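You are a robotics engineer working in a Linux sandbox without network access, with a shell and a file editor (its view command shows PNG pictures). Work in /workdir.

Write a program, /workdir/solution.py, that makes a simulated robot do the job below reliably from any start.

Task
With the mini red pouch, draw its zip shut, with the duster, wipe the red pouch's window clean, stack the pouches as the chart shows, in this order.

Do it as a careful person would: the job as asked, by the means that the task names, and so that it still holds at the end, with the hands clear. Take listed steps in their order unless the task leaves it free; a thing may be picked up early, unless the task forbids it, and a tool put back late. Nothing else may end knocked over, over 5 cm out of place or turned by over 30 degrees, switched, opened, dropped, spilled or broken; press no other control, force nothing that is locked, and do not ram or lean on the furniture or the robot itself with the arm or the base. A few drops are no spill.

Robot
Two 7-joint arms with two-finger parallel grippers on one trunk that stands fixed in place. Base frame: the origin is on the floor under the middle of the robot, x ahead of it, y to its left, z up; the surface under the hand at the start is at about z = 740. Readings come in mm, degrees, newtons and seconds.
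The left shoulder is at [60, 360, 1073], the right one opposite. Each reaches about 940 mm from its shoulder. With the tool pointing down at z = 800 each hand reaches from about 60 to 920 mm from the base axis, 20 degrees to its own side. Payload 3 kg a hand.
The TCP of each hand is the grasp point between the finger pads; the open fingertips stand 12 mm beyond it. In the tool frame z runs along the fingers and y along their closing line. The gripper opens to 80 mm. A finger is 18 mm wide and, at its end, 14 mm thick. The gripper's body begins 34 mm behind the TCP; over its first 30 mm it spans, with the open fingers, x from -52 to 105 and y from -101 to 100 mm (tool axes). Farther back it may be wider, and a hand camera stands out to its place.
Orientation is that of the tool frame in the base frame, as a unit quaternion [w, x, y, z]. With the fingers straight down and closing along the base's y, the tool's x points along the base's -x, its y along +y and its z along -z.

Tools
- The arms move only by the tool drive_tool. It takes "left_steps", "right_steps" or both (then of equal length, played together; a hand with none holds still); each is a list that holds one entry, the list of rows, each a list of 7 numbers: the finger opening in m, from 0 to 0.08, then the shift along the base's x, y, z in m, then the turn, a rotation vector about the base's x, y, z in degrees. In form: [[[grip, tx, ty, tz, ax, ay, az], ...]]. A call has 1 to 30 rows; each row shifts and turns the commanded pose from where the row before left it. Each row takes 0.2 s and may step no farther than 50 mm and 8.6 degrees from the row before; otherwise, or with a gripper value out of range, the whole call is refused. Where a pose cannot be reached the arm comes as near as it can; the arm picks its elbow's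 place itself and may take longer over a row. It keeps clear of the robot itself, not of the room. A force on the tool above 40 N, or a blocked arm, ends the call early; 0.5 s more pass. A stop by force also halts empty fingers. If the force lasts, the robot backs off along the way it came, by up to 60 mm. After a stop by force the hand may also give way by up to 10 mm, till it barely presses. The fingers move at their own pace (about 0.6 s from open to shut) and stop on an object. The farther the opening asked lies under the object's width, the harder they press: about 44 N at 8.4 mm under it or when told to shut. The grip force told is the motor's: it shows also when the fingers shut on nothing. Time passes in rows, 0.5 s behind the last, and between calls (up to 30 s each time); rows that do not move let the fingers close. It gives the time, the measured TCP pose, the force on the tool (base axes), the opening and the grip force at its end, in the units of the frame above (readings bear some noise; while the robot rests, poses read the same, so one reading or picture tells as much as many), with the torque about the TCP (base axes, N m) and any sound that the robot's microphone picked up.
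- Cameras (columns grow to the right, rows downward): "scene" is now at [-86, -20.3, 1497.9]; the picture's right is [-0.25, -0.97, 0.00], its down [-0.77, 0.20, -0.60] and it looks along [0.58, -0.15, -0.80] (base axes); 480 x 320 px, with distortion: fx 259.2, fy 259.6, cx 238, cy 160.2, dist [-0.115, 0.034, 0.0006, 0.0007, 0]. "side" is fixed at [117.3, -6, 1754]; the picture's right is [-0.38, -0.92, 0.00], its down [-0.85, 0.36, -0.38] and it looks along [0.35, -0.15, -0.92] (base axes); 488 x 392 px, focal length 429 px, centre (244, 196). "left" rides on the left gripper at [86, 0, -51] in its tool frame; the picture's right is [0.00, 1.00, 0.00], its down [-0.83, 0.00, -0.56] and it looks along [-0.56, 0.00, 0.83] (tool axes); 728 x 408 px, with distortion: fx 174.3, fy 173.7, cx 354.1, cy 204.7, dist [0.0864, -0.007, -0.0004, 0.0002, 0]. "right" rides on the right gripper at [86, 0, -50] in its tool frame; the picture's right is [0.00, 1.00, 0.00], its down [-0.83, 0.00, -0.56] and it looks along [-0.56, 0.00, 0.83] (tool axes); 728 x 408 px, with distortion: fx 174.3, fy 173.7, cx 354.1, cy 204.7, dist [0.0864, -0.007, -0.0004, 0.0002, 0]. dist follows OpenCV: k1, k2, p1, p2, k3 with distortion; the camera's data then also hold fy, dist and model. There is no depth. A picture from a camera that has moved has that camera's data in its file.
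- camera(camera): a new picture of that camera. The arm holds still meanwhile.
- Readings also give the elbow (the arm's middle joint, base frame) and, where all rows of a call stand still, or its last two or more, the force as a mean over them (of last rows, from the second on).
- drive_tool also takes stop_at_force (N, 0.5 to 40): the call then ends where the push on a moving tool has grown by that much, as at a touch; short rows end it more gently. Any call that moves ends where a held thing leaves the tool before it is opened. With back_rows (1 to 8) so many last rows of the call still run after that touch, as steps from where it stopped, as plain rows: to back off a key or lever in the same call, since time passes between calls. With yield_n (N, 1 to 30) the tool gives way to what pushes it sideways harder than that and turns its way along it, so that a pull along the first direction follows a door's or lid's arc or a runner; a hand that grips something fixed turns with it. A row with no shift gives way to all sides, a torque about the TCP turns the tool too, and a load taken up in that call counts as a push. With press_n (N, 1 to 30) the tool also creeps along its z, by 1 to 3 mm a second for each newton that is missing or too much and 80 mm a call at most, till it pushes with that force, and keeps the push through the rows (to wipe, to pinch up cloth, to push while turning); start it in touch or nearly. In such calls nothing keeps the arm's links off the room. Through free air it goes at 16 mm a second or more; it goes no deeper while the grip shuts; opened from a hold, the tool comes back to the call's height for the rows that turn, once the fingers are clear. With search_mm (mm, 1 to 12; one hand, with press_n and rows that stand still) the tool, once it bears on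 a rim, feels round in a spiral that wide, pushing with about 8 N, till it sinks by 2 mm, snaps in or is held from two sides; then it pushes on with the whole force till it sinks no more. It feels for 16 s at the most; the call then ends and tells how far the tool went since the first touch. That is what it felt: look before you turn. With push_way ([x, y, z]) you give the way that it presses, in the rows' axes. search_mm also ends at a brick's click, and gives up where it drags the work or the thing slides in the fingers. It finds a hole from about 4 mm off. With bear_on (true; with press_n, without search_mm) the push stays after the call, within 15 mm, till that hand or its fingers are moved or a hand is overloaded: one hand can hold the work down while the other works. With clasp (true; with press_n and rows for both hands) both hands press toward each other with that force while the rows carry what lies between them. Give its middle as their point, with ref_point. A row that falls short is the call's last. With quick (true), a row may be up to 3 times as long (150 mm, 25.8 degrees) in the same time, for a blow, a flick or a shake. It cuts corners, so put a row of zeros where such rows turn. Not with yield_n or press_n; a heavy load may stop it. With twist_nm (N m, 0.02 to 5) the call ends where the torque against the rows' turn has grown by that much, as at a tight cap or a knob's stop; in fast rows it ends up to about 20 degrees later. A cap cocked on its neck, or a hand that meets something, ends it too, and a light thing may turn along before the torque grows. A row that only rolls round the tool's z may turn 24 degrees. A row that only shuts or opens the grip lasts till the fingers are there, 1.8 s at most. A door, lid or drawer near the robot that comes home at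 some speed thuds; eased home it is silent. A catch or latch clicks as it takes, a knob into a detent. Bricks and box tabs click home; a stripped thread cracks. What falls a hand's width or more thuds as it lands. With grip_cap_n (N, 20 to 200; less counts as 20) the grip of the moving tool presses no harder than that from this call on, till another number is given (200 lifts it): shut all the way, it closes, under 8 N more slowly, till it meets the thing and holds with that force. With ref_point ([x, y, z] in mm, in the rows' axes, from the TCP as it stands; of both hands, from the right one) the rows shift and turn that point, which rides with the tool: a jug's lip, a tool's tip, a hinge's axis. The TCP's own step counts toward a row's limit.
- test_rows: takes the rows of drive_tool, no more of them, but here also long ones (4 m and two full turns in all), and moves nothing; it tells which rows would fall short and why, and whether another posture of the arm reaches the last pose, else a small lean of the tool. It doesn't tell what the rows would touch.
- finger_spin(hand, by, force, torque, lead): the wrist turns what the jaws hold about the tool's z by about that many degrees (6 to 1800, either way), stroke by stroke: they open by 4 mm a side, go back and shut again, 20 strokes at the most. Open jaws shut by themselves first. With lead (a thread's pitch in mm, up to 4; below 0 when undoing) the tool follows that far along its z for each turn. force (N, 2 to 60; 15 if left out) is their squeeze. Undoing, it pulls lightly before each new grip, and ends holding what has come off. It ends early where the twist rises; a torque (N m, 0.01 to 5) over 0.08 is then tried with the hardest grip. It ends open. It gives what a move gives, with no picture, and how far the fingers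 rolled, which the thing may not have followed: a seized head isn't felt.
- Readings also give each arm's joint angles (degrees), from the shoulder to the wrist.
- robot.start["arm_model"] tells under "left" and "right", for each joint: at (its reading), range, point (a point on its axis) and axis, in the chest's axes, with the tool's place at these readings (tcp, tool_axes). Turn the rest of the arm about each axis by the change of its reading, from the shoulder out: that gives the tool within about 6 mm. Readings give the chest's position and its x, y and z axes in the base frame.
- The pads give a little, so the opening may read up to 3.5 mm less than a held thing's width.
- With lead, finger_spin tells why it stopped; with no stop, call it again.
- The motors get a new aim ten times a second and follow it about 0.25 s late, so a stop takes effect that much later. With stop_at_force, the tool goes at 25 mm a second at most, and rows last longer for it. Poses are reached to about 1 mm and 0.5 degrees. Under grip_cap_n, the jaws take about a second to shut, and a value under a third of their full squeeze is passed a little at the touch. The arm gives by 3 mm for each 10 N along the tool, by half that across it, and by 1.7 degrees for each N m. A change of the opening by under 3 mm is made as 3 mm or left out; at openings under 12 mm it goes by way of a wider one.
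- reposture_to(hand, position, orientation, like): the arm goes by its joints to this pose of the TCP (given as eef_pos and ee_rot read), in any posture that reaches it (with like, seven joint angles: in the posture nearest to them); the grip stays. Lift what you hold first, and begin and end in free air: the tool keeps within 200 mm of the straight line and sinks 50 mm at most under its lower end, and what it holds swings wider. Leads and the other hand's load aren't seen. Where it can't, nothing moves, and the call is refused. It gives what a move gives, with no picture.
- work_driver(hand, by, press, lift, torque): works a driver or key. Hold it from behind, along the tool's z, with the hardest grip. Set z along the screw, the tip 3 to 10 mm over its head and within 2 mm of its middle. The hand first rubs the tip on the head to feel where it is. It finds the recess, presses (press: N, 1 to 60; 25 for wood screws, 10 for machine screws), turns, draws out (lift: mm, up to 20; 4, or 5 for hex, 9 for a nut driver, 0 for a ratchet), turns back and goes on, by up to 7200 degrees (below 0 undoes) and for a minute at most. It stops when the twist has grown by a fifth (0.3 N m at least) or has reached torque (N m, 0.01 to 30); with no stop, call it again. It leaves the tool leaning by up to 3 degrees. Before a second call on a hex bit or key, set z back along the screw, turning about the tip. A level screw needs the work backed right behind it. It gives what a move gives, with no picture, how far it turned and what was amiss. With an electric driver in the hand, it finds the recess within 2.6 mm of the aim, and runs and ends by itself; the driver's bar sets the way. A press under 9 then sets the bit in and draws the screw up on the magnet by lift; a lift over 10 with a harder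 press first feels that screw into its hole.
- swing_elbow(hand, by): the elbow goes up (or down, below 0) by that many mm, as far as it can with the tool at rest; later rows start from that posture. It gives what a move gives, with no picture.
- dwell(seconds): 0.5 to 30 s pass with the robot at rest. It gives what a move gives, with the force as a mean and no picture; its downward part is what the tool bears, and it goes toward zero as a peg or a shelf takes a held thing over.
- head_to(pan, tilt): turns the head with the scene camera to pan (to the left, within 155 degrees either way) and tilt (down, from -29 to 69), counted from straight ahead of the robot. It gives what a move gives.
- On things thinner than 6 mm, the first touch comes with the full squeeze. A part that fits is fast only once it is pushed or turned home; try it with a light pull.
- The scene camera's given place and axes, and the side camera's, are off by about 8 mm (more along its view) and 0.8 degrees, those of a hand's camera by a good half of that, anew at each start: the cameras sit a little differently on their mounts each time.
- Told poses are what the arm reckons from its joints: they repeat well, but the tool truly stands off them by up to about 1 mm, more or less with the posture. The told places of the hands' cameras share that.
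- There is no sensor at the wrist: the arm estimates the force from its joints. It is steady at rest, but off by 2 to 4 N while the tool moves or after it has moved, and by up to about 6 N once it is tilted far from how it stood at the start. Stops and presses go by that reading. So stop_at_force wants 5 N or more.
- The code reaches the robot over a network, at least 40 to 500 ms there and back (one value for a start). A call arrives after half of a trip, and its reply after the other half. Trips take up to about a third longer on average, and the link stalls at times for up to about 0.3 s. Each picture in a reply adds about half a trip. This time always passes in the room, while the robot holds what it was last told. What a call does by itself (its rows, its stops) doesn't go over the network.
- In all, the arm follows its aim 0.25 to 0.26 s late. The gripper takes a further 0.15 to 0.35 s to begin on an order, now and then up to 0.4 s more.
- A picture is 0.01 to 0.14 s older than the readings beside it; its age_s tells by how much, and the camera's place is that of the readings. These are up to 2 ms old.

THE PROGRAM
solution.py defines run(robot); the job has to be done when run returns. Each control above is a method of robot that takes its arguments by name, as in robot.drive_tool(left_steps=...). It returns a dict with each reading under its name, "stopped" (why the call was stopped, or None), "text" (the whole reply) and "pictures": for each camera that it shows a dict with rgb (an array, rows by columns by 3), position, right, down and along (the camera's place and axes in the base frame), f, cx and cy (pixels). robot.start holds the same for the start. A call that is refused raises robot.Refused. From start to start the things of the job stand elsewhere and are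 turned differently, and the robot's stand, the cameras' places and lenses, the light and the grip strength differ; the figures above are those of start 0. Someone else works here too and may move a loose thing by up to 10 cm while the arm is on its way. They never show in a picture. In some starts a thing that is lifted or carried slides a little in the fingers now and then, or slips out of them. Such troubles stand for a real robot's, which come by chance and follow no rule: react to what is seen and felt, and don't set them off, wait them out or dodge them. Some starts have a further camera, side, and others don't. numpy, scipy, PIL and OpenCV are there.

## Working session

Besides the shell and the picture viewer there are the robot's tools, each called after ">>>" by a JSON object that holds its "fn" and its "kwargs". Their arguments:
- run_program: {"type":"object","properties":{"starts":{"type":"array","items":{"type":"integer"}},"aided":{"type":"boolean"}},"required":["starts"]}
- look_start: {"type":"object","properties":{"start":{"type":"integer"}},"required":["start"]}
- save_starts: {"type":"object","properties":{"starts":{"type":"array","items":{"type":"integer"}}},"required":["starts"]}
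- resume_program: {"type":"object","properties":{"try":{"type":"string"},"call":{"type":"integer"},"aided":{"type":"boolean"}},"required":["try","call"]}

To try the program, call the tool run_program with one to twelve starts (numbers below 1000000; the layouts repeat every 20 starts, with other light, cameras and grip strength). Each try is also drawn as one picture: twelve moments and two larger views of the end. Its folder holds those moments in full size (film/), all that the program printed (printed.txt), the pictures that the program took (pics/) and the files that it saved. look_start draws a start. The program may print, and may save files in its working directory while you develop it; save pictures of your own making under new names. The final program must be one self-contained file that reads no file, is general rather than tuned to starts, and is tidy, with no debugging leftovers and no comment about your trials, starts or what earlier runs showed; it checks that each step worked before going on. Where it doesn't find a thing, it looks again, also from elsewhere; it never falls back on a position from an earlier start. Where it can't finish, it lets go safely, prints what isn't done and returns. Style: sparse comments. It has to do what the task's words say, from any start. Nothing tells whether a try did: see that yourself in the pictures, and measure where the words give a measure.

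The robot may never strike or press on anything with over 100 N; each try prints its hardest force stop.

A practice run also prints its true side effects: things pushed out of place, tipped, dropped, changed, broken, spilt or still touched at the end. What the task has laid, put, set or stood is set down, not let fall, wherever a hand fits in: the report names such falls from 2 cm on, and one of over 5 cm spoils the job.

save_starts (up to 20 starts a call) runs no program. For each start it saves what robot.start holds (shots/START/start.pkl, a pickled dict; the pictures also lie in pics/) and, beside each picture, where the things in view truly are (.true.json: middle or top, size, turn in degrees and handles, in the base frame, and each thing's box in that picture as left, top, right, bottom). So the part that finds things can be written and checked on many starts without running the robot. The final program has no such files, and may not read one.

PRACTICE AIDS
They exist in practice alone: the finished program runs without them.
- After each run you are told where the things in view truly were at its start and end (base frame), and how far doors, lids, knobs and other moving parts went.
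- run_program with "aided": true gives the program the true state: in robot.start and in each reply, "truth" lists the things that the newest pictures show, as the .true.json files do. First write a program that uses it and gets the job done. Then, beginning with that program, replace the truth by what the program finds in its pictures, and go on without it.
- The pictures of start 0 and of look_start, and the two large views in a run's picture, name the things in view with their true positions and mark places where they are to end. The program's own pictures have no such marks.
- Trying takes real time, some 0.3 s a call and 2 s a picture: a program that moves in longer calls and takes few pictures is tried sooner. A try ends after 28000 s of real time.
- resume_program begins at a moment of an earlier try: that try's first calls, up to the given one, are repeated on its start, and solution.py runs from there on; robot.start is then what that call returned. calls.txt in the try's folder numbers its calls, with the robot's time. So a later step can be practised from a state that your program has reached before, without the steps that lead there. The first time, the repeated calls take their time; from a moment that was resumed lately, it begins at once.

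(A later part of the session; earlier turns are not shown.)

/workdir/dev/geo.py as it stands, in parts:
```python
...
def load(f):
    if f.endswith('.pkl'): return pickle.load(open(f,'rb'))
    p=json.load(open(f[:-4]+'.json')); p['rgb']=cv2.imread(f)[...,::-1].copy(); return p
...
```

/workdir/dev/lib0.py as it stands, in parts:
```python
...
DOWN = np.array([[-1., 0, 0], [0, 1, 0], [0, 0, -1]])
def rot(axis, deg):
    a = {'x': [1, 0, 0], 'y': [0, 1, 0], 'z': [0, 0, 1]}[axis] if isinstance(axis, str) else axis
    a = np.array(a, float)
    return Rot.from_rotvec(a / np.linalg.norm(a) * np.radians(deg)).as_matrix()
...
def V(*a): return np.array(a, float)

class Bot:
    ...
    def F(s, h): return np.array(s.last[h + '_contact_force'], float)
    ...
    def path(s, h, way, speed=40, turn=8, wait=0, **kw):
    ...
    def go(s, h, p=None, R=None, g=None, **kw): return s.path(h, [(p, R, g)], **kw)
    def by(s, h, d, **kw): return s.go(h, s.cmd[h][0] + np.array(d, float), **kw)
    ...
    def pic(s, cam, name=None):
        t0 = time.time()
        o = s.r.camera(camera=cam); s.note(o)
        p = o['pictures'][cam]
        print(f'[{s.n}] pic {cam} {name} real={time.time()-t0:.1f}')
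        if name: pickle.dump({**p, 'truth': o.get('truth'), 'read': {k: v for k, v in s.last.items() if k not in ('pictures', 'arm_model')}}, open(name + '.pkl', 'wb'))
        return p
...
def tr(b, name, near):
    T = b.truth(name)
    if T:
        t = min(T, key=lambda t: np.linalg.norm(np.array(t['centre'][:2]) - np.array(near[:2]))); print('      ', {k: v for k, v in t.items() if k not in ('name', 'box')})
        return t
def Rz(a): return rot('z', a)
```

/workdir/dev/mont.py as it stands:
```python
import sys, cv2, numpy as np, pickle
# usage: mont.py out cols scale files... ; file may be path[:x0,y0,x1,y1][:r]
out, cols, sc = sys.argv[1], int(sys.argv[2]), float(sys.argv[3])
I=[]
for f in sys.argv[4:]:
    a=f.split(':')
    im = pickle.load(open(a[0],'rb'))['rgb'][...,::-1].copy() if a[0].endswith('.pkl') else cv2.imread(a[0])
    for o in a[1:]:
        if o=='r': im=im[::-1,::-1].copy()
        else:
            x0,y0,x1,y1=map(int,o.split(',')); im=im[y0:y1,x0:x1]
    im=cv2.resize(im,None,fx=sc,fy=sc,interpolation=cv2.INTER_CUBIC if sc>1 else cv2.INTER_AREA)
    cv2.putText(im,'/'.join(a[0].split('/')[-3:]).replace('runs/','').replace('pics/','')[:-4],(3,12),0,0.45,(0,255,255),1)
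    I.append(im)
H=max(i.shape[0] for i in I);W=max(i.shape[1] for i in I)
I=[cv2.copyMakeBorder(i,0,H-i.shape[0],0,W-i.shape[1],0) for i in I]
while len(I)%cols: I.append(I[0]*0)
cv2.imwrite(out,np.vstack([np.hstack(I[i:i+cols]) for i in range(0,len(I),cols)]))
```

View /workdir/tmp/m1.png

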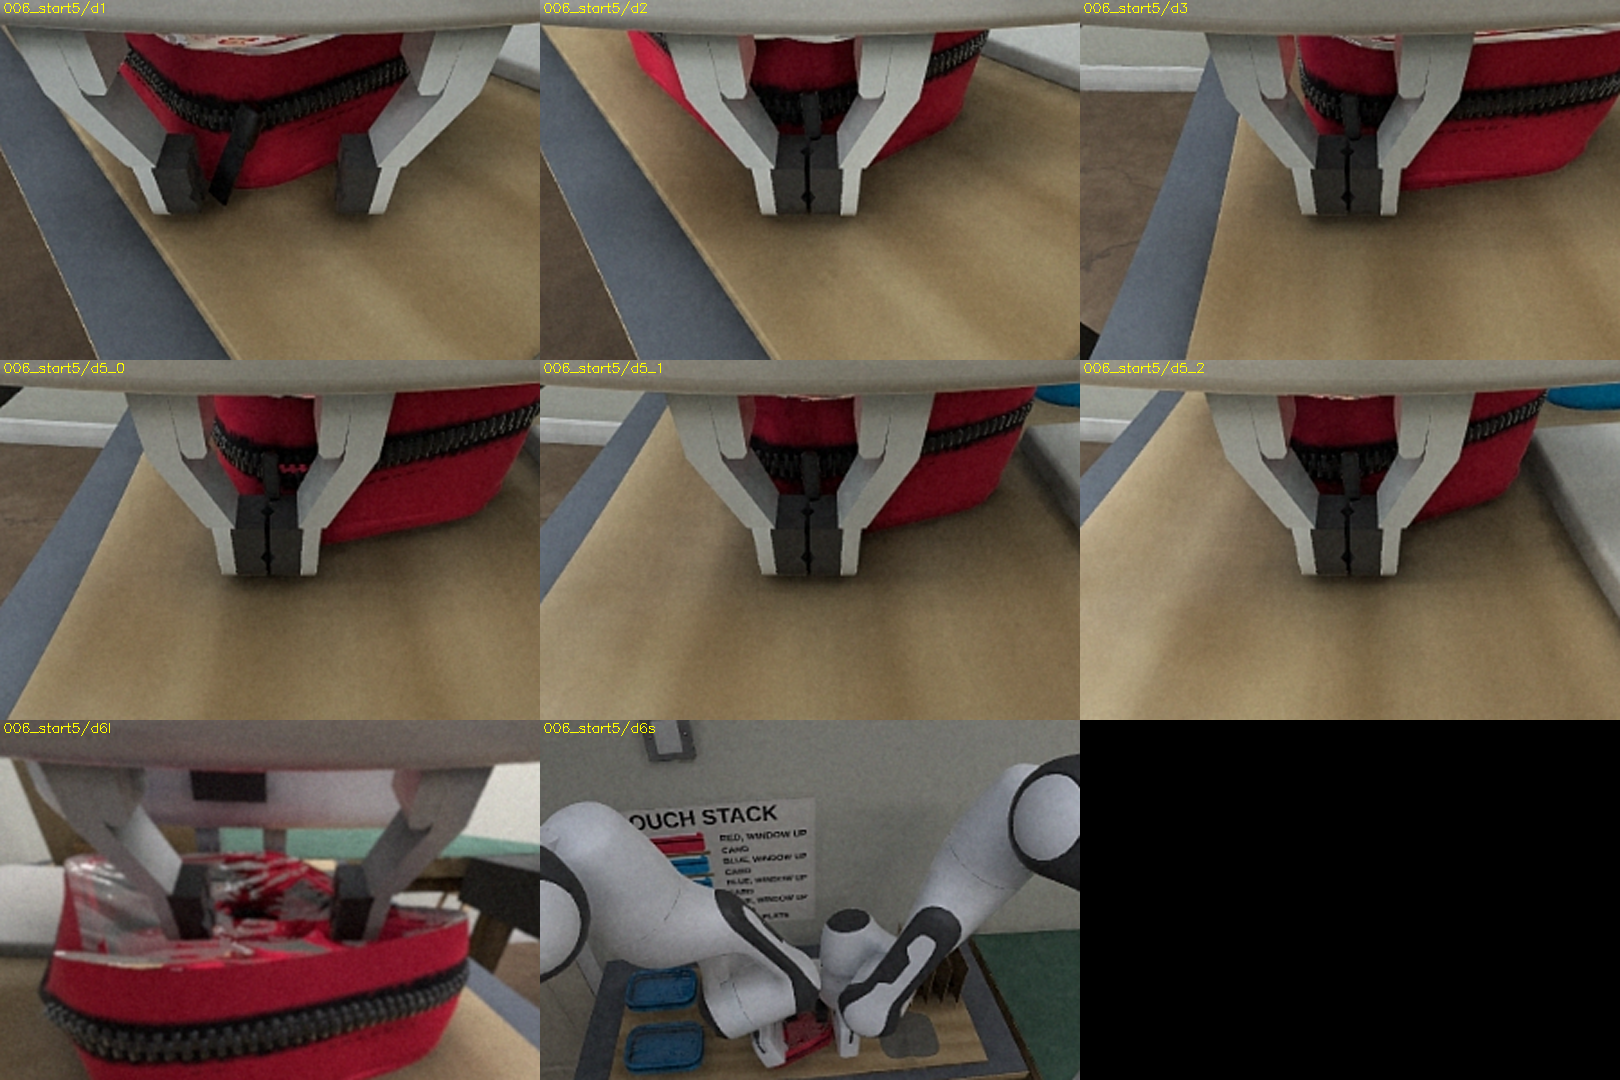

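```bash
cd /workdir && python3 dev/mont.py tmp/m2.png 1 7 shots/4/pics/000_scene.png:140,185,320,250 shots/18/pics/000_scene.png:150,185,330,260; python3 dev/mont.py tmp/m3.png 2 2.2 runs/002_start5/a_duster.pkl:430,80,728,300:r runs/004_start5/c1.pkl:210,0,508,220:r; python3 - <<'E'
import cv2,numpy as np
a=cv2.imread('/workdir/tmp/m2.png');b=cv2.imread('/workdir/tmp/m3.png')
W=max(a.shape[1],b.shape[1])
cv2.imwrite('/workdir/tmp/m2.png',np.vstack([cv2.copyMakeBorder(i,0,0,0,W-i.shape[1],0) for i in (a,b)]))
E
cat > dev/e6.py <<'E'
def track(s, off):
    # s: path length from the middle of the right side, on the wall; returns point and outward yaw
    a, bb, r = 49.5, 73, 24
    if s <= a - r: return V(s, -bb - off, 0), 90
    s -= a - r
    if s <= r * np.pi / 2:
        t = s / r
        return V(a - r + (r + off) * np.sin(t), -bb + r - (r + off) * np.cos(t), 0), 90 + np.degrees(t)
    return V(a + off, -bb + r + s - r * np.pi / 2, 0), 180
def run(robot):
    b = Bot(robot); b.grip['right'] = 0
    c = V(472, -41, 0); N = 'mini red pouch'
    RL = Rz(-90) @ rot('y', -15) @ DOWN
    b.go('left', V(472, -10, 830), RL, g=40)
    for z in (785, 775, 770, 767):
        b.go('left', V(472, -10, z), speed=8, wait=2); tr(b, N, c)
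        if b.F('left')[2] > 12: break
    b.pic('left', 'd4l'); b.pic('right', 'd4')
    def at(s):
        p, a = track(s, 16)
        return (c + p + V(0, 0, 765), Rz(a) @ DOWN)
    S = [-25, 0, 25, 45, 63, 70]
    for i in range(5):
        b.path('right', [at(s) for s in np.linspace(S[i], S[i + 1], 8)], speed=6, wait=2); tr(b, N, c)
        b.pic('right', f'd5_{i}')
    b.pic('left', 'd6l'); b.pic('scene', 'd6s')
E
cat dev/lib0.py dev/e6.py > solution.py; cat runs/006_start5/calls.txt
```

```text
1 3.1 s drive_tool
2 4.8 s drive_tool
3 6.8 s drive_tool
4 7.1 s camera
5 9.5 s drive_tool
6 9.8 s camera
7 11.0 s drive_tool
8 13.1 s drive_tool
9 13.4 s camera
10 16.0 s drive_tool
11 16.3 s camera
12 19.1 s drive_tool
13 19.4 s camera
14 21.2 s drive_tool
15 23.6 s drive_tool
16 25.8 s drive_tool
17 26.1 s camera
18 28.6 s drive_tool
19 28.9 s camera
20 31.3 s drive_tool
21 31.6 s camera
22 32.1 s camera
23 32.6 s camera
```

View /workdir/tmp/m2.png

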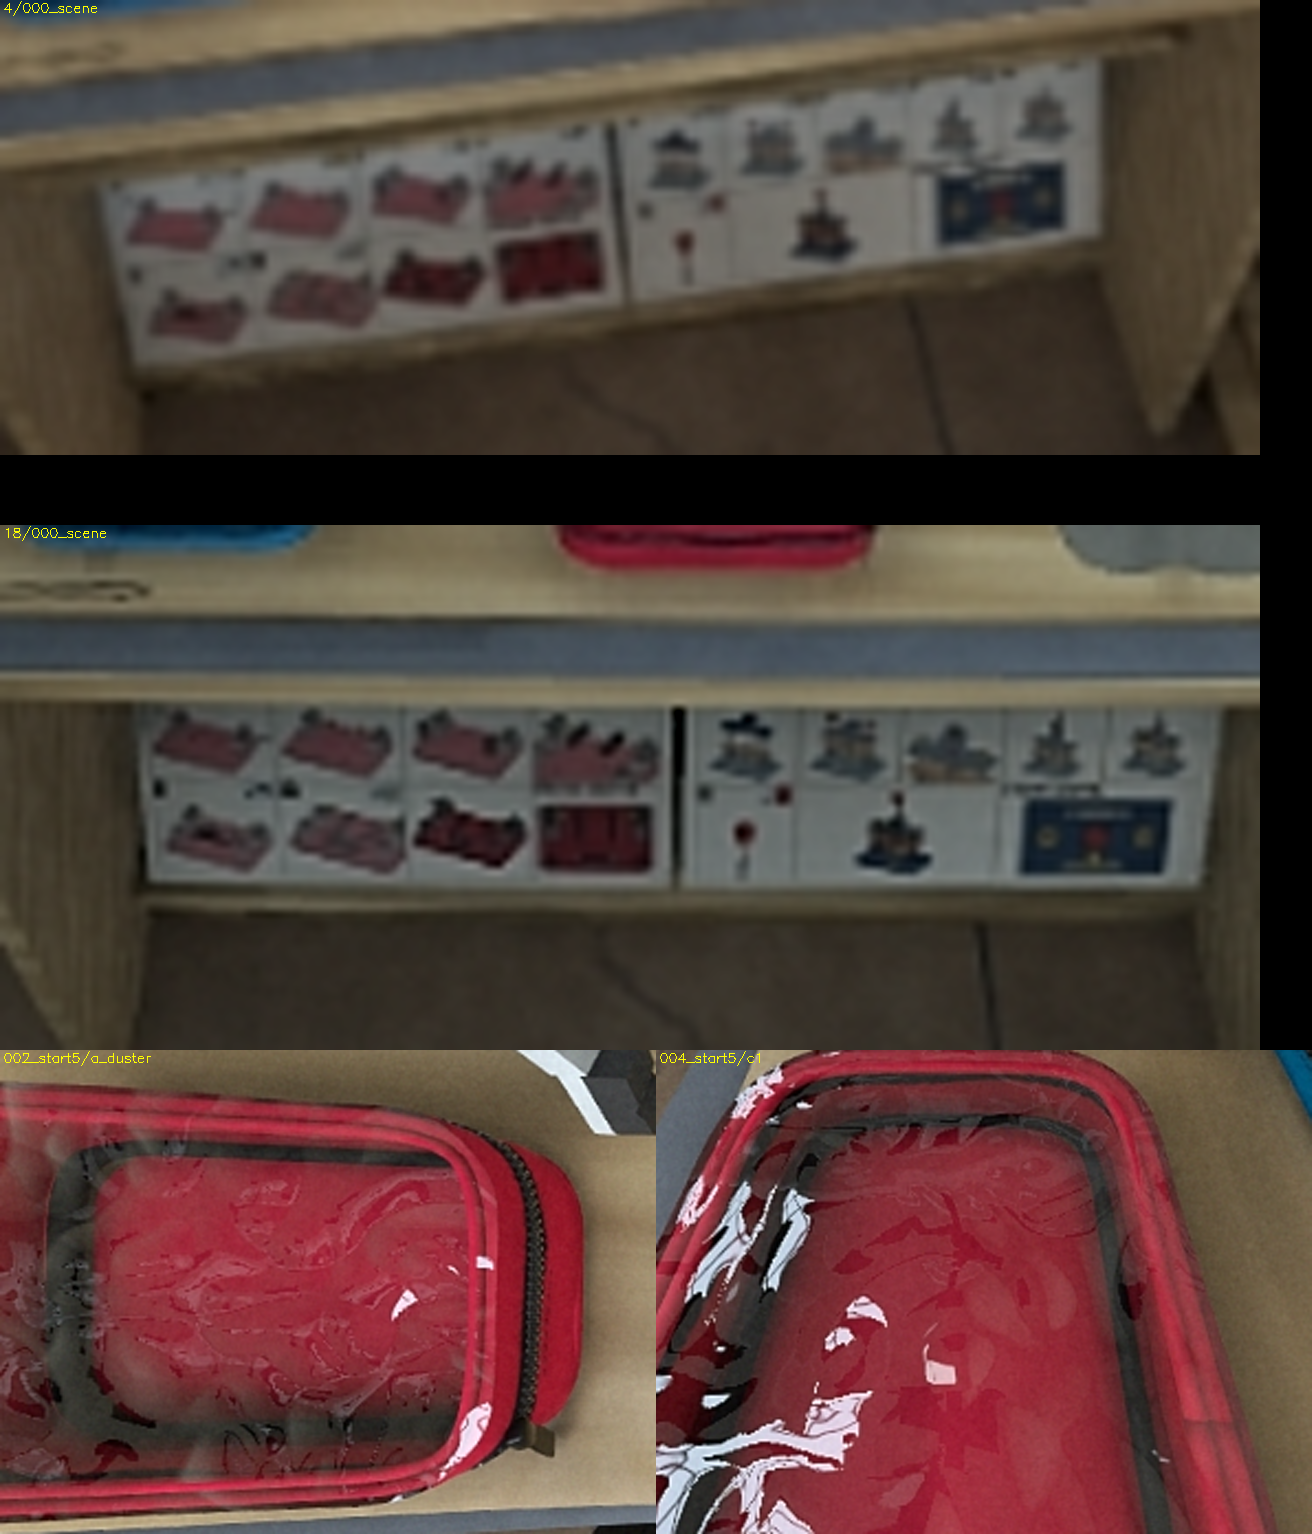

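>>> {"fn": "resume_program", "kwargs": {"try": "006_start5", "call": 13, "aided": true}}

```text
start 5: the program ran to its end; ended at 46 s after 19 calls; force stops 1, the hardest at 41 N; side effects: batch red is still touched; picture: runs/007_start5/film.png
truly, at the start (base frame, mm): mini red pouch middle [467.0, -42.0, 768.0]; duster middle [470.0, -270.0, 751.0], its own corners [[519.0, -322.0, 750.0], [520.0, -217.0, 750.0], [421.0, -218.0, 750.0], [420.0, -322.0, 750.0]], 100% lying open; packing card middle [625.0, -293.0, 804.0], turned 0.0 degrees; packing card middle [625.0, -329.0, 804.0], turned 0.0 degrees; packing card middle [625.0, -365.0, 804.0], turned 0.0 degrees; packing card middle [625.0, -401.0, 804.0], turned 0.0 degrees; mini blue pouch middle [480.0, 228.0, 761.0]; mini blue pouch middle [645.0, 253.0, 761.0]; mini blue pouch middle [645.0, 66.0, 761.0]; white stacking plate middle [640.0, -145.0, 753.0], turned -90.0 degrees; pouch batch board middle [555.0, -40.0, 755.0], turned -90.0 degrees
truly, at the end (base frame, mm): mini red pouch middle [477.0, -31.0, 764.0]; duster middle [470.0, -270.0, 751.0], its own corners [[519.0, -322.0, 750.0], [520.0, -217.0, 750.0], [421.0, -217.0, 750.0], [420.0, -322.0, 750.0]], 100% lying open; packing card middle [625.0, -293.0, 804.0], turned 0.0 degrees; packing card middle [625.0, -329.0, 804.0], turned 0.0 degrees; packing card middle [625.0, -365.0, 804.0], turned 0.0 degrees; packing card middle [625.0, -401.0, 804.0], turned 0.0 degrees; mini blue pouch middle [480.0, 228.0, 761.0]; mini blue pouch middle [645.0, 253.0, 761.0]; mini blue pouch middle [645.0, 67.0, 761.0]; white stacking plate middle [640.0, -145.0, 753.0], turned -90.0 degrees; pouch batch board middle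 [555.0, -40.0, 755.0], turned -90.0 degrees
0.3 gf=1.2 q=[39.4, 32.1, 4.6, 127.6, 41.6, 12.6, -87.1] stop=None snd=None real=5.8
       {'centre': [472.0, -43.0, 763.0], 'corners': [[425.0, 27.0, 761.0], [434.0, -131.0, 753.0], [524.0, -105.0, 778.0], [515.0, 30.0, 762.0]], 'top_z': 787.0}
[6] pic left d4l real=3.9
[7] pic right d4 real=3.1
[8] t=32.1 right pos=[ 471.8 -130.   765.3] err=[-0.2  0.   0.3] rerr=[ 0.2 -0.1 -0.2] F=[-2.4  0.   1.4] open=1.4 gf=37.2 q=[-1.6, 28.7, 24.6, 138.4, -37.8, 18.8, -33.4] stop=None snd=None real=14.6
       {'centre': [474.0, -41.0, 763.0], 'corners': [[425.0, 28.0, 761.0], [435.0, -111.0, 766.0], [525.0, -105.0, 763.0], [515.0, 31.0, 762.0]], 'top_z': 788.0}
[9] pic right d5_0 real=3.8
[10] t=35.5 right pos=[ 497.1 -130.2  765.2] err=[ 0.1 -0.2  0.2] rerr=[ 0.1 -0.1  0.4] F=[-0.9  0.1  0.8] open=1.4 gf=37.1 q=[-2.7, 30.9, 25.1, 134.2, -36.7, 21.2, -36.4] stop=None snd=None real=12.7
       {'centre': [474.0, -41.0, 763.0], 'corners': [[426.0, 28.0, 761.0], [435.0, -111.0, 766.0], [525.0, -105.0, 762.0], [515.0, 32.0, 762.0]], 'top_z': 788.0}
[11] pic right d5_1 real=2.6
[12] t=38.8 right pos=[ 526.7 -117.8  764.9] err=[ 0.2 -0.3 -0.1] rerr=[-0.1 -0.1 -0.1] F=[-1.1  0.   0. ] open=1.4 gf=37.2 q=[-10.1, 37.0, 33.0, 127.0, -44.8, 28.1, -77.9] stop=None snd=None real=12.6
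       {'centre': [475.0, -41.0, 763.0], 'corners': [[426.0, 28.0, 761.0], [435.0, -110.0, 766.0], [528.0, -119.0, 754.0], [515.0, 32.0, 762.0]], 'top_z': 788.0}
[13] pic right d5_2 real=3.9
[14] t=42.1 right pos=[ 545.7 -101.1  763.9] err=[  8.2 -10.8  -1.1] rerr=[ 1.4  1.3 -4. ] F=[ 14.7 -21.5  -3. ] open=1.4 gf=36.9 q=[-16.8, 44.2, 41.1, 121.1, -50.2, 34.3, -115.2] stop=None snd=None real=14.0
       {'centre': [477.0, -32.0, 763.0], 'corners': [[422.0, 32.0, 770.0], [443.0, -105.0, 767.0], [548.0, -101.0, 752.0], [511.0, 44.0, 762.0]], 'top_z': 789.0}
[15] pic right d5_3 real=3.1
[16] t=44.4 right pos=[545.3 -99.3 765.5] err=[  7.8 -16.1   0.5] rerr=[ 1.8  1.4 -4.6] F=[ 0.8  1.5 -2.2] open=1.4 gf=37.1 q=[-21.3, 47.3, 45.9, 120.5, -55.1, 37.1, -112.4] stop=stopped in row 4 (left hand): the force on the tool passed its limit at 41 N (the readings are from after the stop) (hand on the other arm); the commanded pose is now the measured one snd=None real=7.7
       {'centre': [477.0, -31.0, 764.0], 'corners': [[421.0, 34.0, 770.0], [443.0, -104.0, 765.0], [547.0, -99.0, 754.0], [510.0, 46.0, 763.0]], 'top_z': 788.0}
[17] pic right d5_4 real=4.4
[18] pic left d6l real=3.6
[19] pic scene d6s real=3.2
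```

```bash
cd /workdir && R=runs/007_start5; C=170,160,550,380:r; python3 dev/mont.py tmp/m1.png 3 1.45 $R/d4l.pkl:$C $R/d4.pkl:$C $R/d5_0.pkl:$C $R/d5_1.pkl:$C $R/d5_2.pkl:$C $R/d5_3.pkl:$C $R/d5_4.pkl:$C  $R/d6l.pkl:$C $R/d6s.pkl:50,0,430,220; cut -c1-150 $R/printed.txt | sed -n 1,9p | grep -v centre
```

```text
[1] t=21.0 left pos=[472.1 -10.2 830.1] err=[ 0.1 -0.2  0.1] rerr=[ 0.1 -0.1 -0.2] F=[ 1.1  2.9 -1.7] open=40.0 gf=0.1 q=[44.7, 22.8, -1.8, 130.6, 35.
[2] t=23.4 left pos=[472.9 -10.4 786.3] err=[ 0.9 -0.4  1.3] rerr=[-0.2 -0.1  0. ] F=[-2.   1.2  1.9] open=40.0 gf=0.1 q=[41.2, 29.3, 2.5, 128.5, 40.1
[3] t=25.1 left pos=[472.  -10.4 776.6] err=[ 0.  -0.4  1.6] rerr=[-0.1 -0.1  0.1] F=[1.3 0.5 4.7] open=40.0 gf=1.0 q=[40.4, 30.8, 3.6, 128.1, 40.9, 1
[4] t=26.5 left pos=[472.4 -10.9 771.3] err=[ 0.4 -0.9  1.3] rerr=[ 0.  -0.1  0.1] F=[ 0.9 -0.5  7.2] open=40.2 gf=0.1 q=[39.9, 31.7, 4.1, 127.7, 41.3
[5] t=27.9 left pos=[472.7 -10.1 768.3] err=[ 0.7 -0.1  1.3] rerr=[-0.1 -0.1  0. ] F=[ 1.  -2.9  9.9] open=40.3 gf=1.2 q=[39.4, 32.1, 4.6, 127.6, 41.6
```

View /workdir/tmp/m1.png

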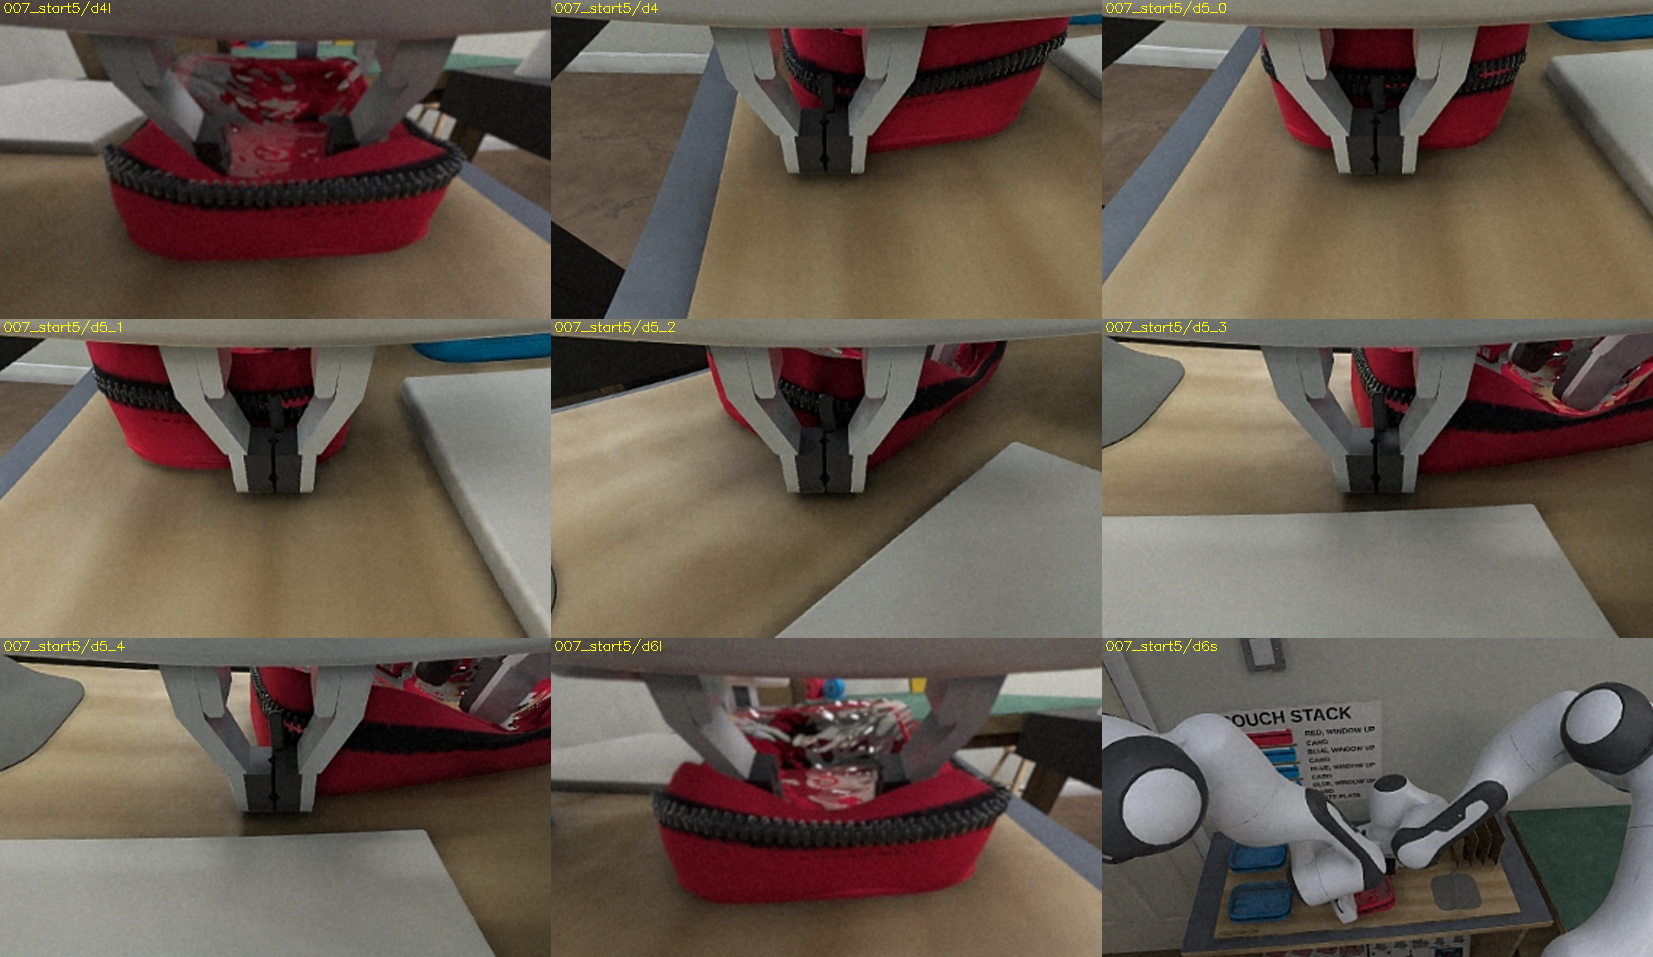

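```bash
cd /workdir && cat > dev/kin.py <<'E'
import numpy as np, pickle
from scipy.spatial.transform import Rotation as Rot
from scipy.spatial import cKDTree
from lib0 import rot, Rz, DOWN, V, rotvec
AM = pickle.load(open('/workdir/shots/5/start.pkl','rb'))['arm_model']
def rod(a,t):
    K=np.array([[0,-a[2],a[1]],[a[2],0,-a[0]],[-a[1],a[0],0]]); return np.eye(3)+np.sin(t)*K+(1-np.cos(t))*K@K
def fk(h,q):
    m=AM[h]; R=np.eye(3); t=V(0,0,1073); P=[];A=[]
    for i in range(7):
        p=np.array(m['point'][i]); a=np.array(m['axis'][i]); a=a/np.linalg.norm(a)
        P.append(R@p+t); A.append(R@a)
        r=rod(a,np.radians(q[i]-m['at'][i])); t=t+R@(p-r@p); R=R@r
    return R@np.array(m['tcp'])+t, R@np.array(m['tool_axes']).T, np.array(P), np.array(A)
def jac(h,q):
    p,R,P,A=fk(h,q); return p,R,np.vstack([np.cross(A,p-P).T/1000,A.T])
def box(x,y,z,s=8):
    g=[np.linspace(a,b,int(abs(b-a)/s)+2) for a,b in (x,y,z)]
    X=np.stack(np.meshgrid(*g,indexing='ij'),-1); m=np.ones(X.shape[:3],bool); m[1:-1,1:-1,1:-1]=False
    return X[m]
def cyl(r,z0,z1):
    a,z=np.meshgrid(np.linspace(0,2*np.pi,36),np.arange(z0,z1+1,8)); return np.c_[r*np.cos(a).ravel(),r*np.sin(a).ravel(),z.ravel()]
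HAND=np.vstack([box((-24,24),(-102,102),(-34,-60)),box((-32,32),(-104,104),(-60,-100)),box((-52,-30),(-25,25),(-52,-100)),box((62,108),(-22,22),(-36,-85)),box((30,70),(-10,10),(-70,-110)),cyl(47,-160,-100),cyl(54,-295,-160)])
def hand(p,R,g=0):
    f=np.vstack([box((-9,9),(g/2,g/2+15),(12,-8),4),box((-10,10),(g/2,g/2+26),(-18,-34),4)])
    return np.vstack([HAND,f,f*[1,-1,1]])@R.T+p
def dist(a,b): return cKDTree(a).query(b)[0].min()
E
cat > tmp/t.py <<'E'
import sys; sys.path.insert(0,'dev')
from kin import *
def track(s, off):
    a, bb, r = 49.5, 73, 24
    if s <= a - r: return V(s, -bb - off, 0), 90
    s -= a - r
    if s <= r * np.pi / 2:
        t = s / r
        return V(a - r + (r + off) * np.sin(t), -bb + r - (r + off) * np.cos(t), 0), 90 + np.degrees(t)
    return V(a + off, -bb + r + s - r * np.pi / 2, 0), 180
for ymax in (140,155,170):
  Rs=[]
  for s,a0 in ((-34,55),(-34,90),(20,None),(40,None),(55,None),(63,None),(75,None)):
    p,a=track(s,3); a=a0 or min(a,ymax)
    Rs.append(hand(p+V(0,0,766)+Rz(a)@V(-13,0,0),Rz(a)@DOWN))
  for (x,y,yaw,tilt) in ((0,30,-90,15),(0,40,-90,25),(0,40,-70,25),(0,40,-55,25),(-10,40,-45,25),(-10,45,-60,15),(0,40,0,0),(-20,40,-20,20)):
    L=hand(V(x,y,767),Rz(yaw)@rot('y',-tilt)@DOWN,40)
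    print(ymax,(x,y,yaw,tilt),[int(dist(L,r)) for r in Rs], 'minz', L[:len(HAND),2].min().round())
E
python3 tmp/t.py
```

```text
140 (0, 30, -90, 15) [16, 30, 30, 16, 0, 0, 0] minz 774.0
140 (0, 40, -90, 25) [37, 51, 51, 34, 3, 1, 1] minz 754.0
140 (0, 40, -70, 25) [8, 44, 45, 49, 37, 29, 18] minz 754.0
140 (0, 40, -55, 25) [0, 24, 34, 50, 40, 34, 24] minz 754.0
140 (-10, 40, -45, 25) [0, 15, 21, 52, 46, 41, 32] minz 754.0
140 (-10, 45, -60, 15) [2, 31, 37, 48, 37, 30, 20] minz 774.0
140 (0, 40, 0, 0) [1, 1, 1, 1, 1, 1, 1] minz 801.0
140 (-20, 40, -20, 20) [0, 0, 1, 39, 40, 36, 28] minz 764.0
155 (0, 30, -90, 15) [16, 30, 30, 16, 0, 0, 1] minz 774.0
155 (0, 40, -90, 25) [37, 51, 51, 34, 1, 1, 1] minz 754.0
155 (0, 40, -70, 25) [8, 44, 45, 49, 19, 11, 3] minz 754.0
155 (0, 40, -55, 25) [0, 24, 34, 50, 34, 31, 21] minz 754.0
155 (-10, 40, -45, 25) [0, 15, 21, 52, 42, 37, 28] minz 754.0
155 (-10, 45, -60, 15) [2, 31, 37, 48, 29, 22, 11] minz 774.0
155 (0, 40, 0, 0) [1, 1, 1, 1, 1, 1, 1] minz 801.0
155 (-20, 40, -20, 20) [0, 0, 1, 39, 35, 31, 26] minz 764.0
170 (0, 30, -90, 15) [16, 30, 30, 16, 0, 0, 0] minz 774.0
170 (0, 40, -90, 25) [37, 51, 51, 34, 0, 1, 0] minz 754.0
170 (0, 40, -70, 25) [8, 44, 45, 49, 13, 2, 1] minz 754.0
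170 (0, 40, -55, 25) [0, 24, 34, 50, 27, 12, 3] minz 754.0
170 (-10, 40, -45, 25) [0, 15, 21, 52, 38, 23, 20] minz 754.0
170 (-10, 45, -60, 15) [2, 31, 37, 48, 22, 5, 0] minz 774.0
170 (0, 40, 0, 0) [1, 1, 1, 1, 1, 0, 0] minz 801.0
170 (-20, 40, -20, 20) [0, 0, 1, 39, 35, 29, 21] minz 764.0
```

```bash
cd /workdir && cat > dev/e7.py <<'E'
def track(s, off):
    a, bb, r = 49.5, 73, 24
    if s <= a - r: return V(s, -bb - off, 0), 90
    s -= a - r
    if s <= r * np.pi / 2:
        t = s / r
        return V(a - r + (r + off) * np.sin(t), -bb + r - (r + off) * np.cos(t), 0), 90 + np.degrees(t)
    return V(a + off, -bb + r + s - r * np.pi / 2, 0), 180
def run(robot):
    b = Bot(robot); b.grip['right'] = 0
    c = V(473, -41, 0); N = 'mini red pouch'; P = Rz(3)
    RL = Rz(-47) @ rot('y', -18) @ DOWN
    b.go('left', c + V(-10, 40, 830), RL, g=40)
    b.go('left', c + V(-10, 40, 768), speed=8, wait=2); tr(b, N, c)
    b.pic('left', 'd4l')
    def at(s):
        p, a = track(s, 3); a = min(a, 155)
        return (c + P @ (p + Rz(a) @ V(-13, 0, 0)) + V(0, 0, 766), P @ Rz(a) @ DOWN)
    S = [-25, 45, 63, 72, 81, 90]
    for i in range(5):
        b.path('right', [at(s) for s in np.arange(S[i], S[i + 1] + 1, 4.5)], speed=8, wait=2); tr(b, N, c)
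        b.pic('right', f'd5_{i}')
        if np.linalg.norm(b.F('right')) > 9: break
    b.go('right', *at(68), speed=6); tr(b, N, c)
    b.go('right', g=14, wait=3); b.pic('right', 'd6'); tr(b, N, c)
    b.by('right', (15, -10, 5), speed=10)
    b.by('left', (0, 0, 70), speed=15)
    b.by('left', (0, 200, 70))
    b.go('right', c + V(50, -50, 815), Rz(165) @ rot('y', -15) @ DOWN); b.pic('right', 'd7'); tr(b, N, c)
E
cat dev/lib0.py dev/e7.py > solution.py
```

```text
(no output)
```

>>> {"fn": "resume_program", "kwargs": {"try": "006_start5", "call": 13, "aided": true}}

```text
start 5: the program ran to its end; ended at 52 s after 21 calls; force stops 0; side effects: none; picture: runs/008_start5/film.png
truly, at the start (base frame, mm): mini red pouch middle [467.0, -42.0, 768.0]; duster middle [470.0, -270.0, 751.0], its own corners [[519.0, -322.0, 750.0], [520.0, -217.0, 750.0], [421.0, -218.0, 750.0], [420.0, -322.0, 750.0]], 100% lying open; packing card middle [625.0, -293.0, 804.0], turned 0.0 degrees; packing card middle [625.0, -329.0, 804.0], turned 0.0 degrees; packing card middle [625.0, -365.0, 804.0], turned 0.0 degrees; packing card middle [625.0, -401.0, 804.0], turned 0.0 degrees; mini blue pouch middle [480.0, 228.0, 761.0]; mini blue pouch middle [645.0, 253.0, 761.0]; mini blue pouch middle [645.0, 66.0, 761.0]; white stacking plate middle [640.0, -145.0, 753.0], turned -90.0 degrees; pouch batch board middle [555.0, -40.0, 755.0], turned -90.0 degrees
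truly, at the end (base frame, mm): mini red pouch middle [468.0, -19.0, 768.0]; duster middle [470.0, -270.0, 751.0], its own corners [[519.0, -322.0, 750.0], [520.0, -217.0, 750.0], [421.0, -218.0, 750.0], [420.0, -322.0, 750.0]], 100% lying open; packing card middle [625.0, -293.0, 804.0], turned 0.0 degrees; packing card middle [625.0, -329.0, 804.0], turned 0.0 degrees; packing card middle [625.0, -365.0, 804.0], turned 0.0 degrees; packing card middle [625.0, -401.0, 804.0], turned 0.0 degrees; mini blue pouch middle [480.0, 228.0, 761.0]; mini blue pouch middle [645.0, 253.0, 761.0]; mini blue pouch middle [645.0, 66.0, 761.0]; white stacking plate middle [640.0, -145.0, 753.0], turned -90.0 degrees; pouch batch board middle [555.0, -40.0, 755.0], turned -90.0 degrees
t d5_2 real=4.1
[10] t=38.3 right pos=[538.6 -73.9 765.6] err=[-0.5  0.4 -0.4] rerr=[-0.1  0.2 -0. ] F=[ 5.2 -4.5  0.3] open=1.4 gf=37.1 q=[-10.0, 42.7, 38.1, 120.0, -48.1, 34.1, -95.3] stop=None snd=None real=7.6
       {'centre': [471.0, -20.0, 763.0], 'corners': [[401.0, 24.0, 762.0], [460.0, -101.0, 761.0], [541.0, -75.0, 754.0], [481.0, 64.0, 762.0]], 'top_z': 786.0}
[11] pic right d5_3 real=2.9
[12] t=40.6 right pos=[538.3 -65.6 766.1] err=[-0.3 -0.3  0.1] rerr=[ 0.3 -0.3 -0. ] F=[ 4.4 -2.6 -0.3] open=1.4 gf=37.0 q=[-9.0, 42.8, 37.8, 119.6, -48.6, 33.5, -94.1] stop=None snd=None real=8.5
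       {'centre': [467.0, -15.0, 763.0], 'corners': [[395.0, 25.0, 762.0], [462.0, -96.0, 761.0], [540.0, -66.0, 755.0], [472.0, 69.0, 762.0]], 'top_z': 786.0}
[13] pic right d5_4 real=3.3
[14] t=42.7 right pos=[537.3 -83.8 765.7] err=[-2.5  3.5 -0.3] rerr=[-0.1  0.1  0.2] F=[0.4 4.9 0.9] open=1.4 gf=36.8 q=[-11.0, 41.9, 37.8, 121.3, -48.4, 33.2, -95.8] stop=None snd=None real=8.5
       {'centre': [468.0, -20.0, 763.0], 'corners': [[398.0, 26.0, 762.0], [457.0, -99.0, 762.0], [539.0, -84.0, 754.0], [487.0, 60.0, 761.0]], 'top_z': 786.0}
[15] t=44.8 right pos=[537.3 -85.1 765.9] err=[ 0.  -1.3  0.2] rerr=[-0.  -0.1  0.1] F=[1.3 0.9 2.4] open=14.4 gf=0.0 q=[-11.1, 41.8, 37.8, 121.5, -48.5, 33.1, -95.9] stop=None snd=None real=8.9
[16] pic right d6 real=2.7
       {'centre': [468.0, -18.0, 763.0], 'corners': [[397.0, 26.0, 762.0], [458.0, -99.0, 762.0], [539.0, -58.0, 763.0], [478.0, 65.0, 762.0]], 'top_z': 786.0}
[17] t=46.5 right pos=[552.2 -94.8 770.3] err=[-0.1  0.3 -0.6] rerr=[ 0.   0.1 -0. ] F=[-1.3  0.6  0.3] open=14.4 gf=0.1 q=[-12.5, 42.1, 38.2, 120.1, -47.4, 34.2, -98.5] stop=None snd=None real=5.5
[18] t=48.3 left pos=[463.7  -1.  838.6] err=[ 0.1  1.2 -3.5] rerr=[ 0.1  0.2 -0.1] F=[ 1.2  2.3 -2.4] open=40.0 gf=0.0 q=[61.4, 21.5, -13.3, 136.8, 44.9, 5.6, -41.5] stop=None snd=None real=6.2
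[19] t=50.3 left pos=[462.8 198.1 908.3] err=[-0.9 -0.9 -0.3] rerr=[-0.1 -0.1 -0.2] F=[ 0.7  2.  -2.3] open=40.0 gf=0.1 q=[45.8, -5.4, -21.7, 158.7, 28.7, 10.8, -51.0] stop=None snd=None real=4.4
[20] t=51.7 right pos=[523.5 -90.9 815.8] err=[0.5 0.1 0.8] rerr=[ 0.1 -0.1  0. ] F=[-0.3 -0.6  1.4] open=14.4 gf=0.1 q=[-24.1, 42.7, 52.0, 119.9, -31.6, 48.5, -117.4] stop=None snd=None real=2.8
[21] pic right d7 real=2.4
       {'centre': [468.0, -19.0, 768.0], 'corners': [[396.0, 26.0, 771.0], [459.0, -101.0, 761.0], [540.0, -60.0, 762.0], [477.0, 66.0, 761.0]], 'top_z': 786.0}
```

```bash
cd /workdir && R=runs/008_start5; C=170,160,550,380:r; python3 dev/mont.py tmp/m1.png 3 1.45 $R/d4l.pkl:$C $R/d5_0.pkl:$C $R/d5_1.pkl:$C $R/d5_2.pkl:$C $R/d5_3.pkl:$C $R/d5_4.pkl:$C  $R/d6.pkl:$C $R/d7.pkl:170,60,550,280:r; cut -c1-165 $R/printed.txt | sed -n 1,12p | grep -v pic
```

```text
[1] t=21.6 left pos=[ 4.633e+02 -8.000e-01  8.296e+02] err=[ 0.3  0.2 -0.4] rerr=[-0.1 -0.   0.1] F=[-1.1  3.  -2.2] open=40.0 gf=0.0 q=[58.8, 22.7, -10.5, 136.4, 45
[2] t=24.4 left pos=[463.6  -2.2 772.1] err=[ 0.6 -1.2  4.1] rerr=[-0.1 -0.3 -0.1] F=[-1.1  1.8  8.5] open=39.8 gf=0.1 q=[46.4, 32.2, 3.7, 131.3, 56.1, -3.2, -54.4] 
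       {'centre': [471.0, -43.0, 763.0], 'corners': [[425.0, 26.0, 762.0], [434.0, -131.0, 753.0], [523.0, -107.0, 763.0], [514.0, 31.0, 761.0]], 'top_z': 785.0}
[4] t=30.6 right pos=[ 528.3 -118.2  766.5] err=[-0.3 -0.6  0.5] rerr=[-0.1  0.   0. ] F=[-3.6  0.  -0.6] open=1.4 gf=37.3 q=[-10.0, 36.8, 32.9, 126.9, -43.9, 28.2, 
       {'centre': [477.0, -39.0, 763.0], 'corners': [[423.0, 25.0, 761.0], [443.0, -112.0, 762.0], [530.0, -120.0, 755.0], [511.0, 38.0, 761.0]], 'top_z': 787.0}
[6] t=33.6 right pos=[542.1 -93.5 766.5] err=[ 2.  -1.2  0.5] rerr=[-0.  -0.1 -0.3] F=[ 2.7 -3.6  0.7] open=1.4 gf=37.1 q=[-12.1, 41.7, 37.8, 121.6, -48.6, 33.0, -96
       {'centre': [478.0, -29.0, 764.0], 'corners': [[414.0, 24.0, 762.0], [457.0, -107.0, 762.0], [544.0, -94.0, 755.0], [498.0, 53.0, 762.0]], 'top_z': 786.0}
[8] t=35.9 right pos=[541.4 -83.8 766.1] err=[ 1.8 -0.5  0.1] rerr=[-0.1  0.2  0.1] F=[ 4.7 -3.9 -0.5] open=1.4 gf=37.0 q=[-11.2, 42.4, 38.0, 120.6, -48.2, 33.8, -96
       {'centre': [475.0, -24.0, 763.0], 'corners': [[407.0, 24.0, 762.0], [459.0, -104.0, 761.0], [543.0, -84.0, 755.0], [489.0, 59.0, 762.0]], 'top_z': 786.0}
```

View /workdir/tmp/m1.png

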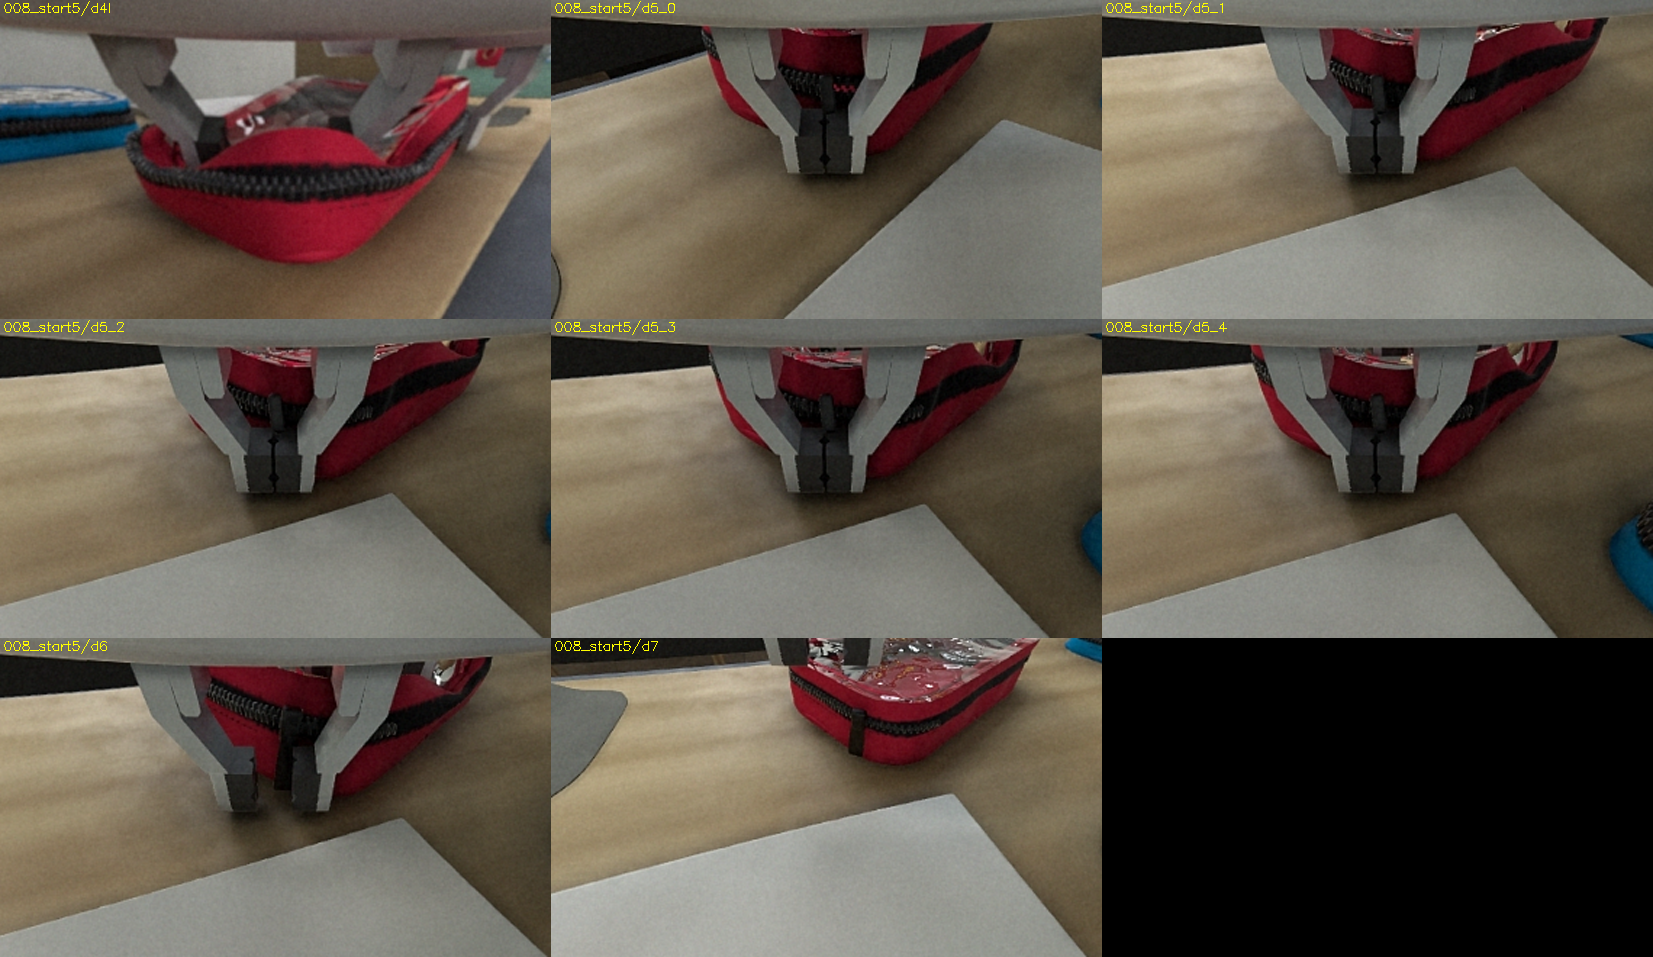

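```bash
cd /workdir && sed -i 's/^DOWN = /np.set_printoptions(suppress=True, precision=2, linewidth=200)\nDOWN = /' dev/lib0.py && python3 - <<'E'
s=open('dev/e7.py').read()
s=s.replace("""    RL = Rz(-47) @ rot('y', -18) @ DOWN
    b.go('left', c + V(-10, 40, 830), RL, g=40)
    b.go('left', c + V(-10, 40, 768), speed=8, wait=2); tr(b, N, c)
""","""    RL = Rz(-50) @ rot('y', -17) @ DOWN
    b.go('left', c + V(-5, 33, 830), RL, g=50)
    b.go('left', c + V(-5, 33, 772), speed=8); tr(b, N, c)
    o = b.go('left', wait=4, press_n=22, bear_on=True, push_way=[0, 0, -1]); tr(b, N, c); print(o['text'][:300])
""")
open('dev/e7.py','w').write(s)
E
cat dev/lib0.py dev/e7.py > solution.py
```

```text
(no output)
```

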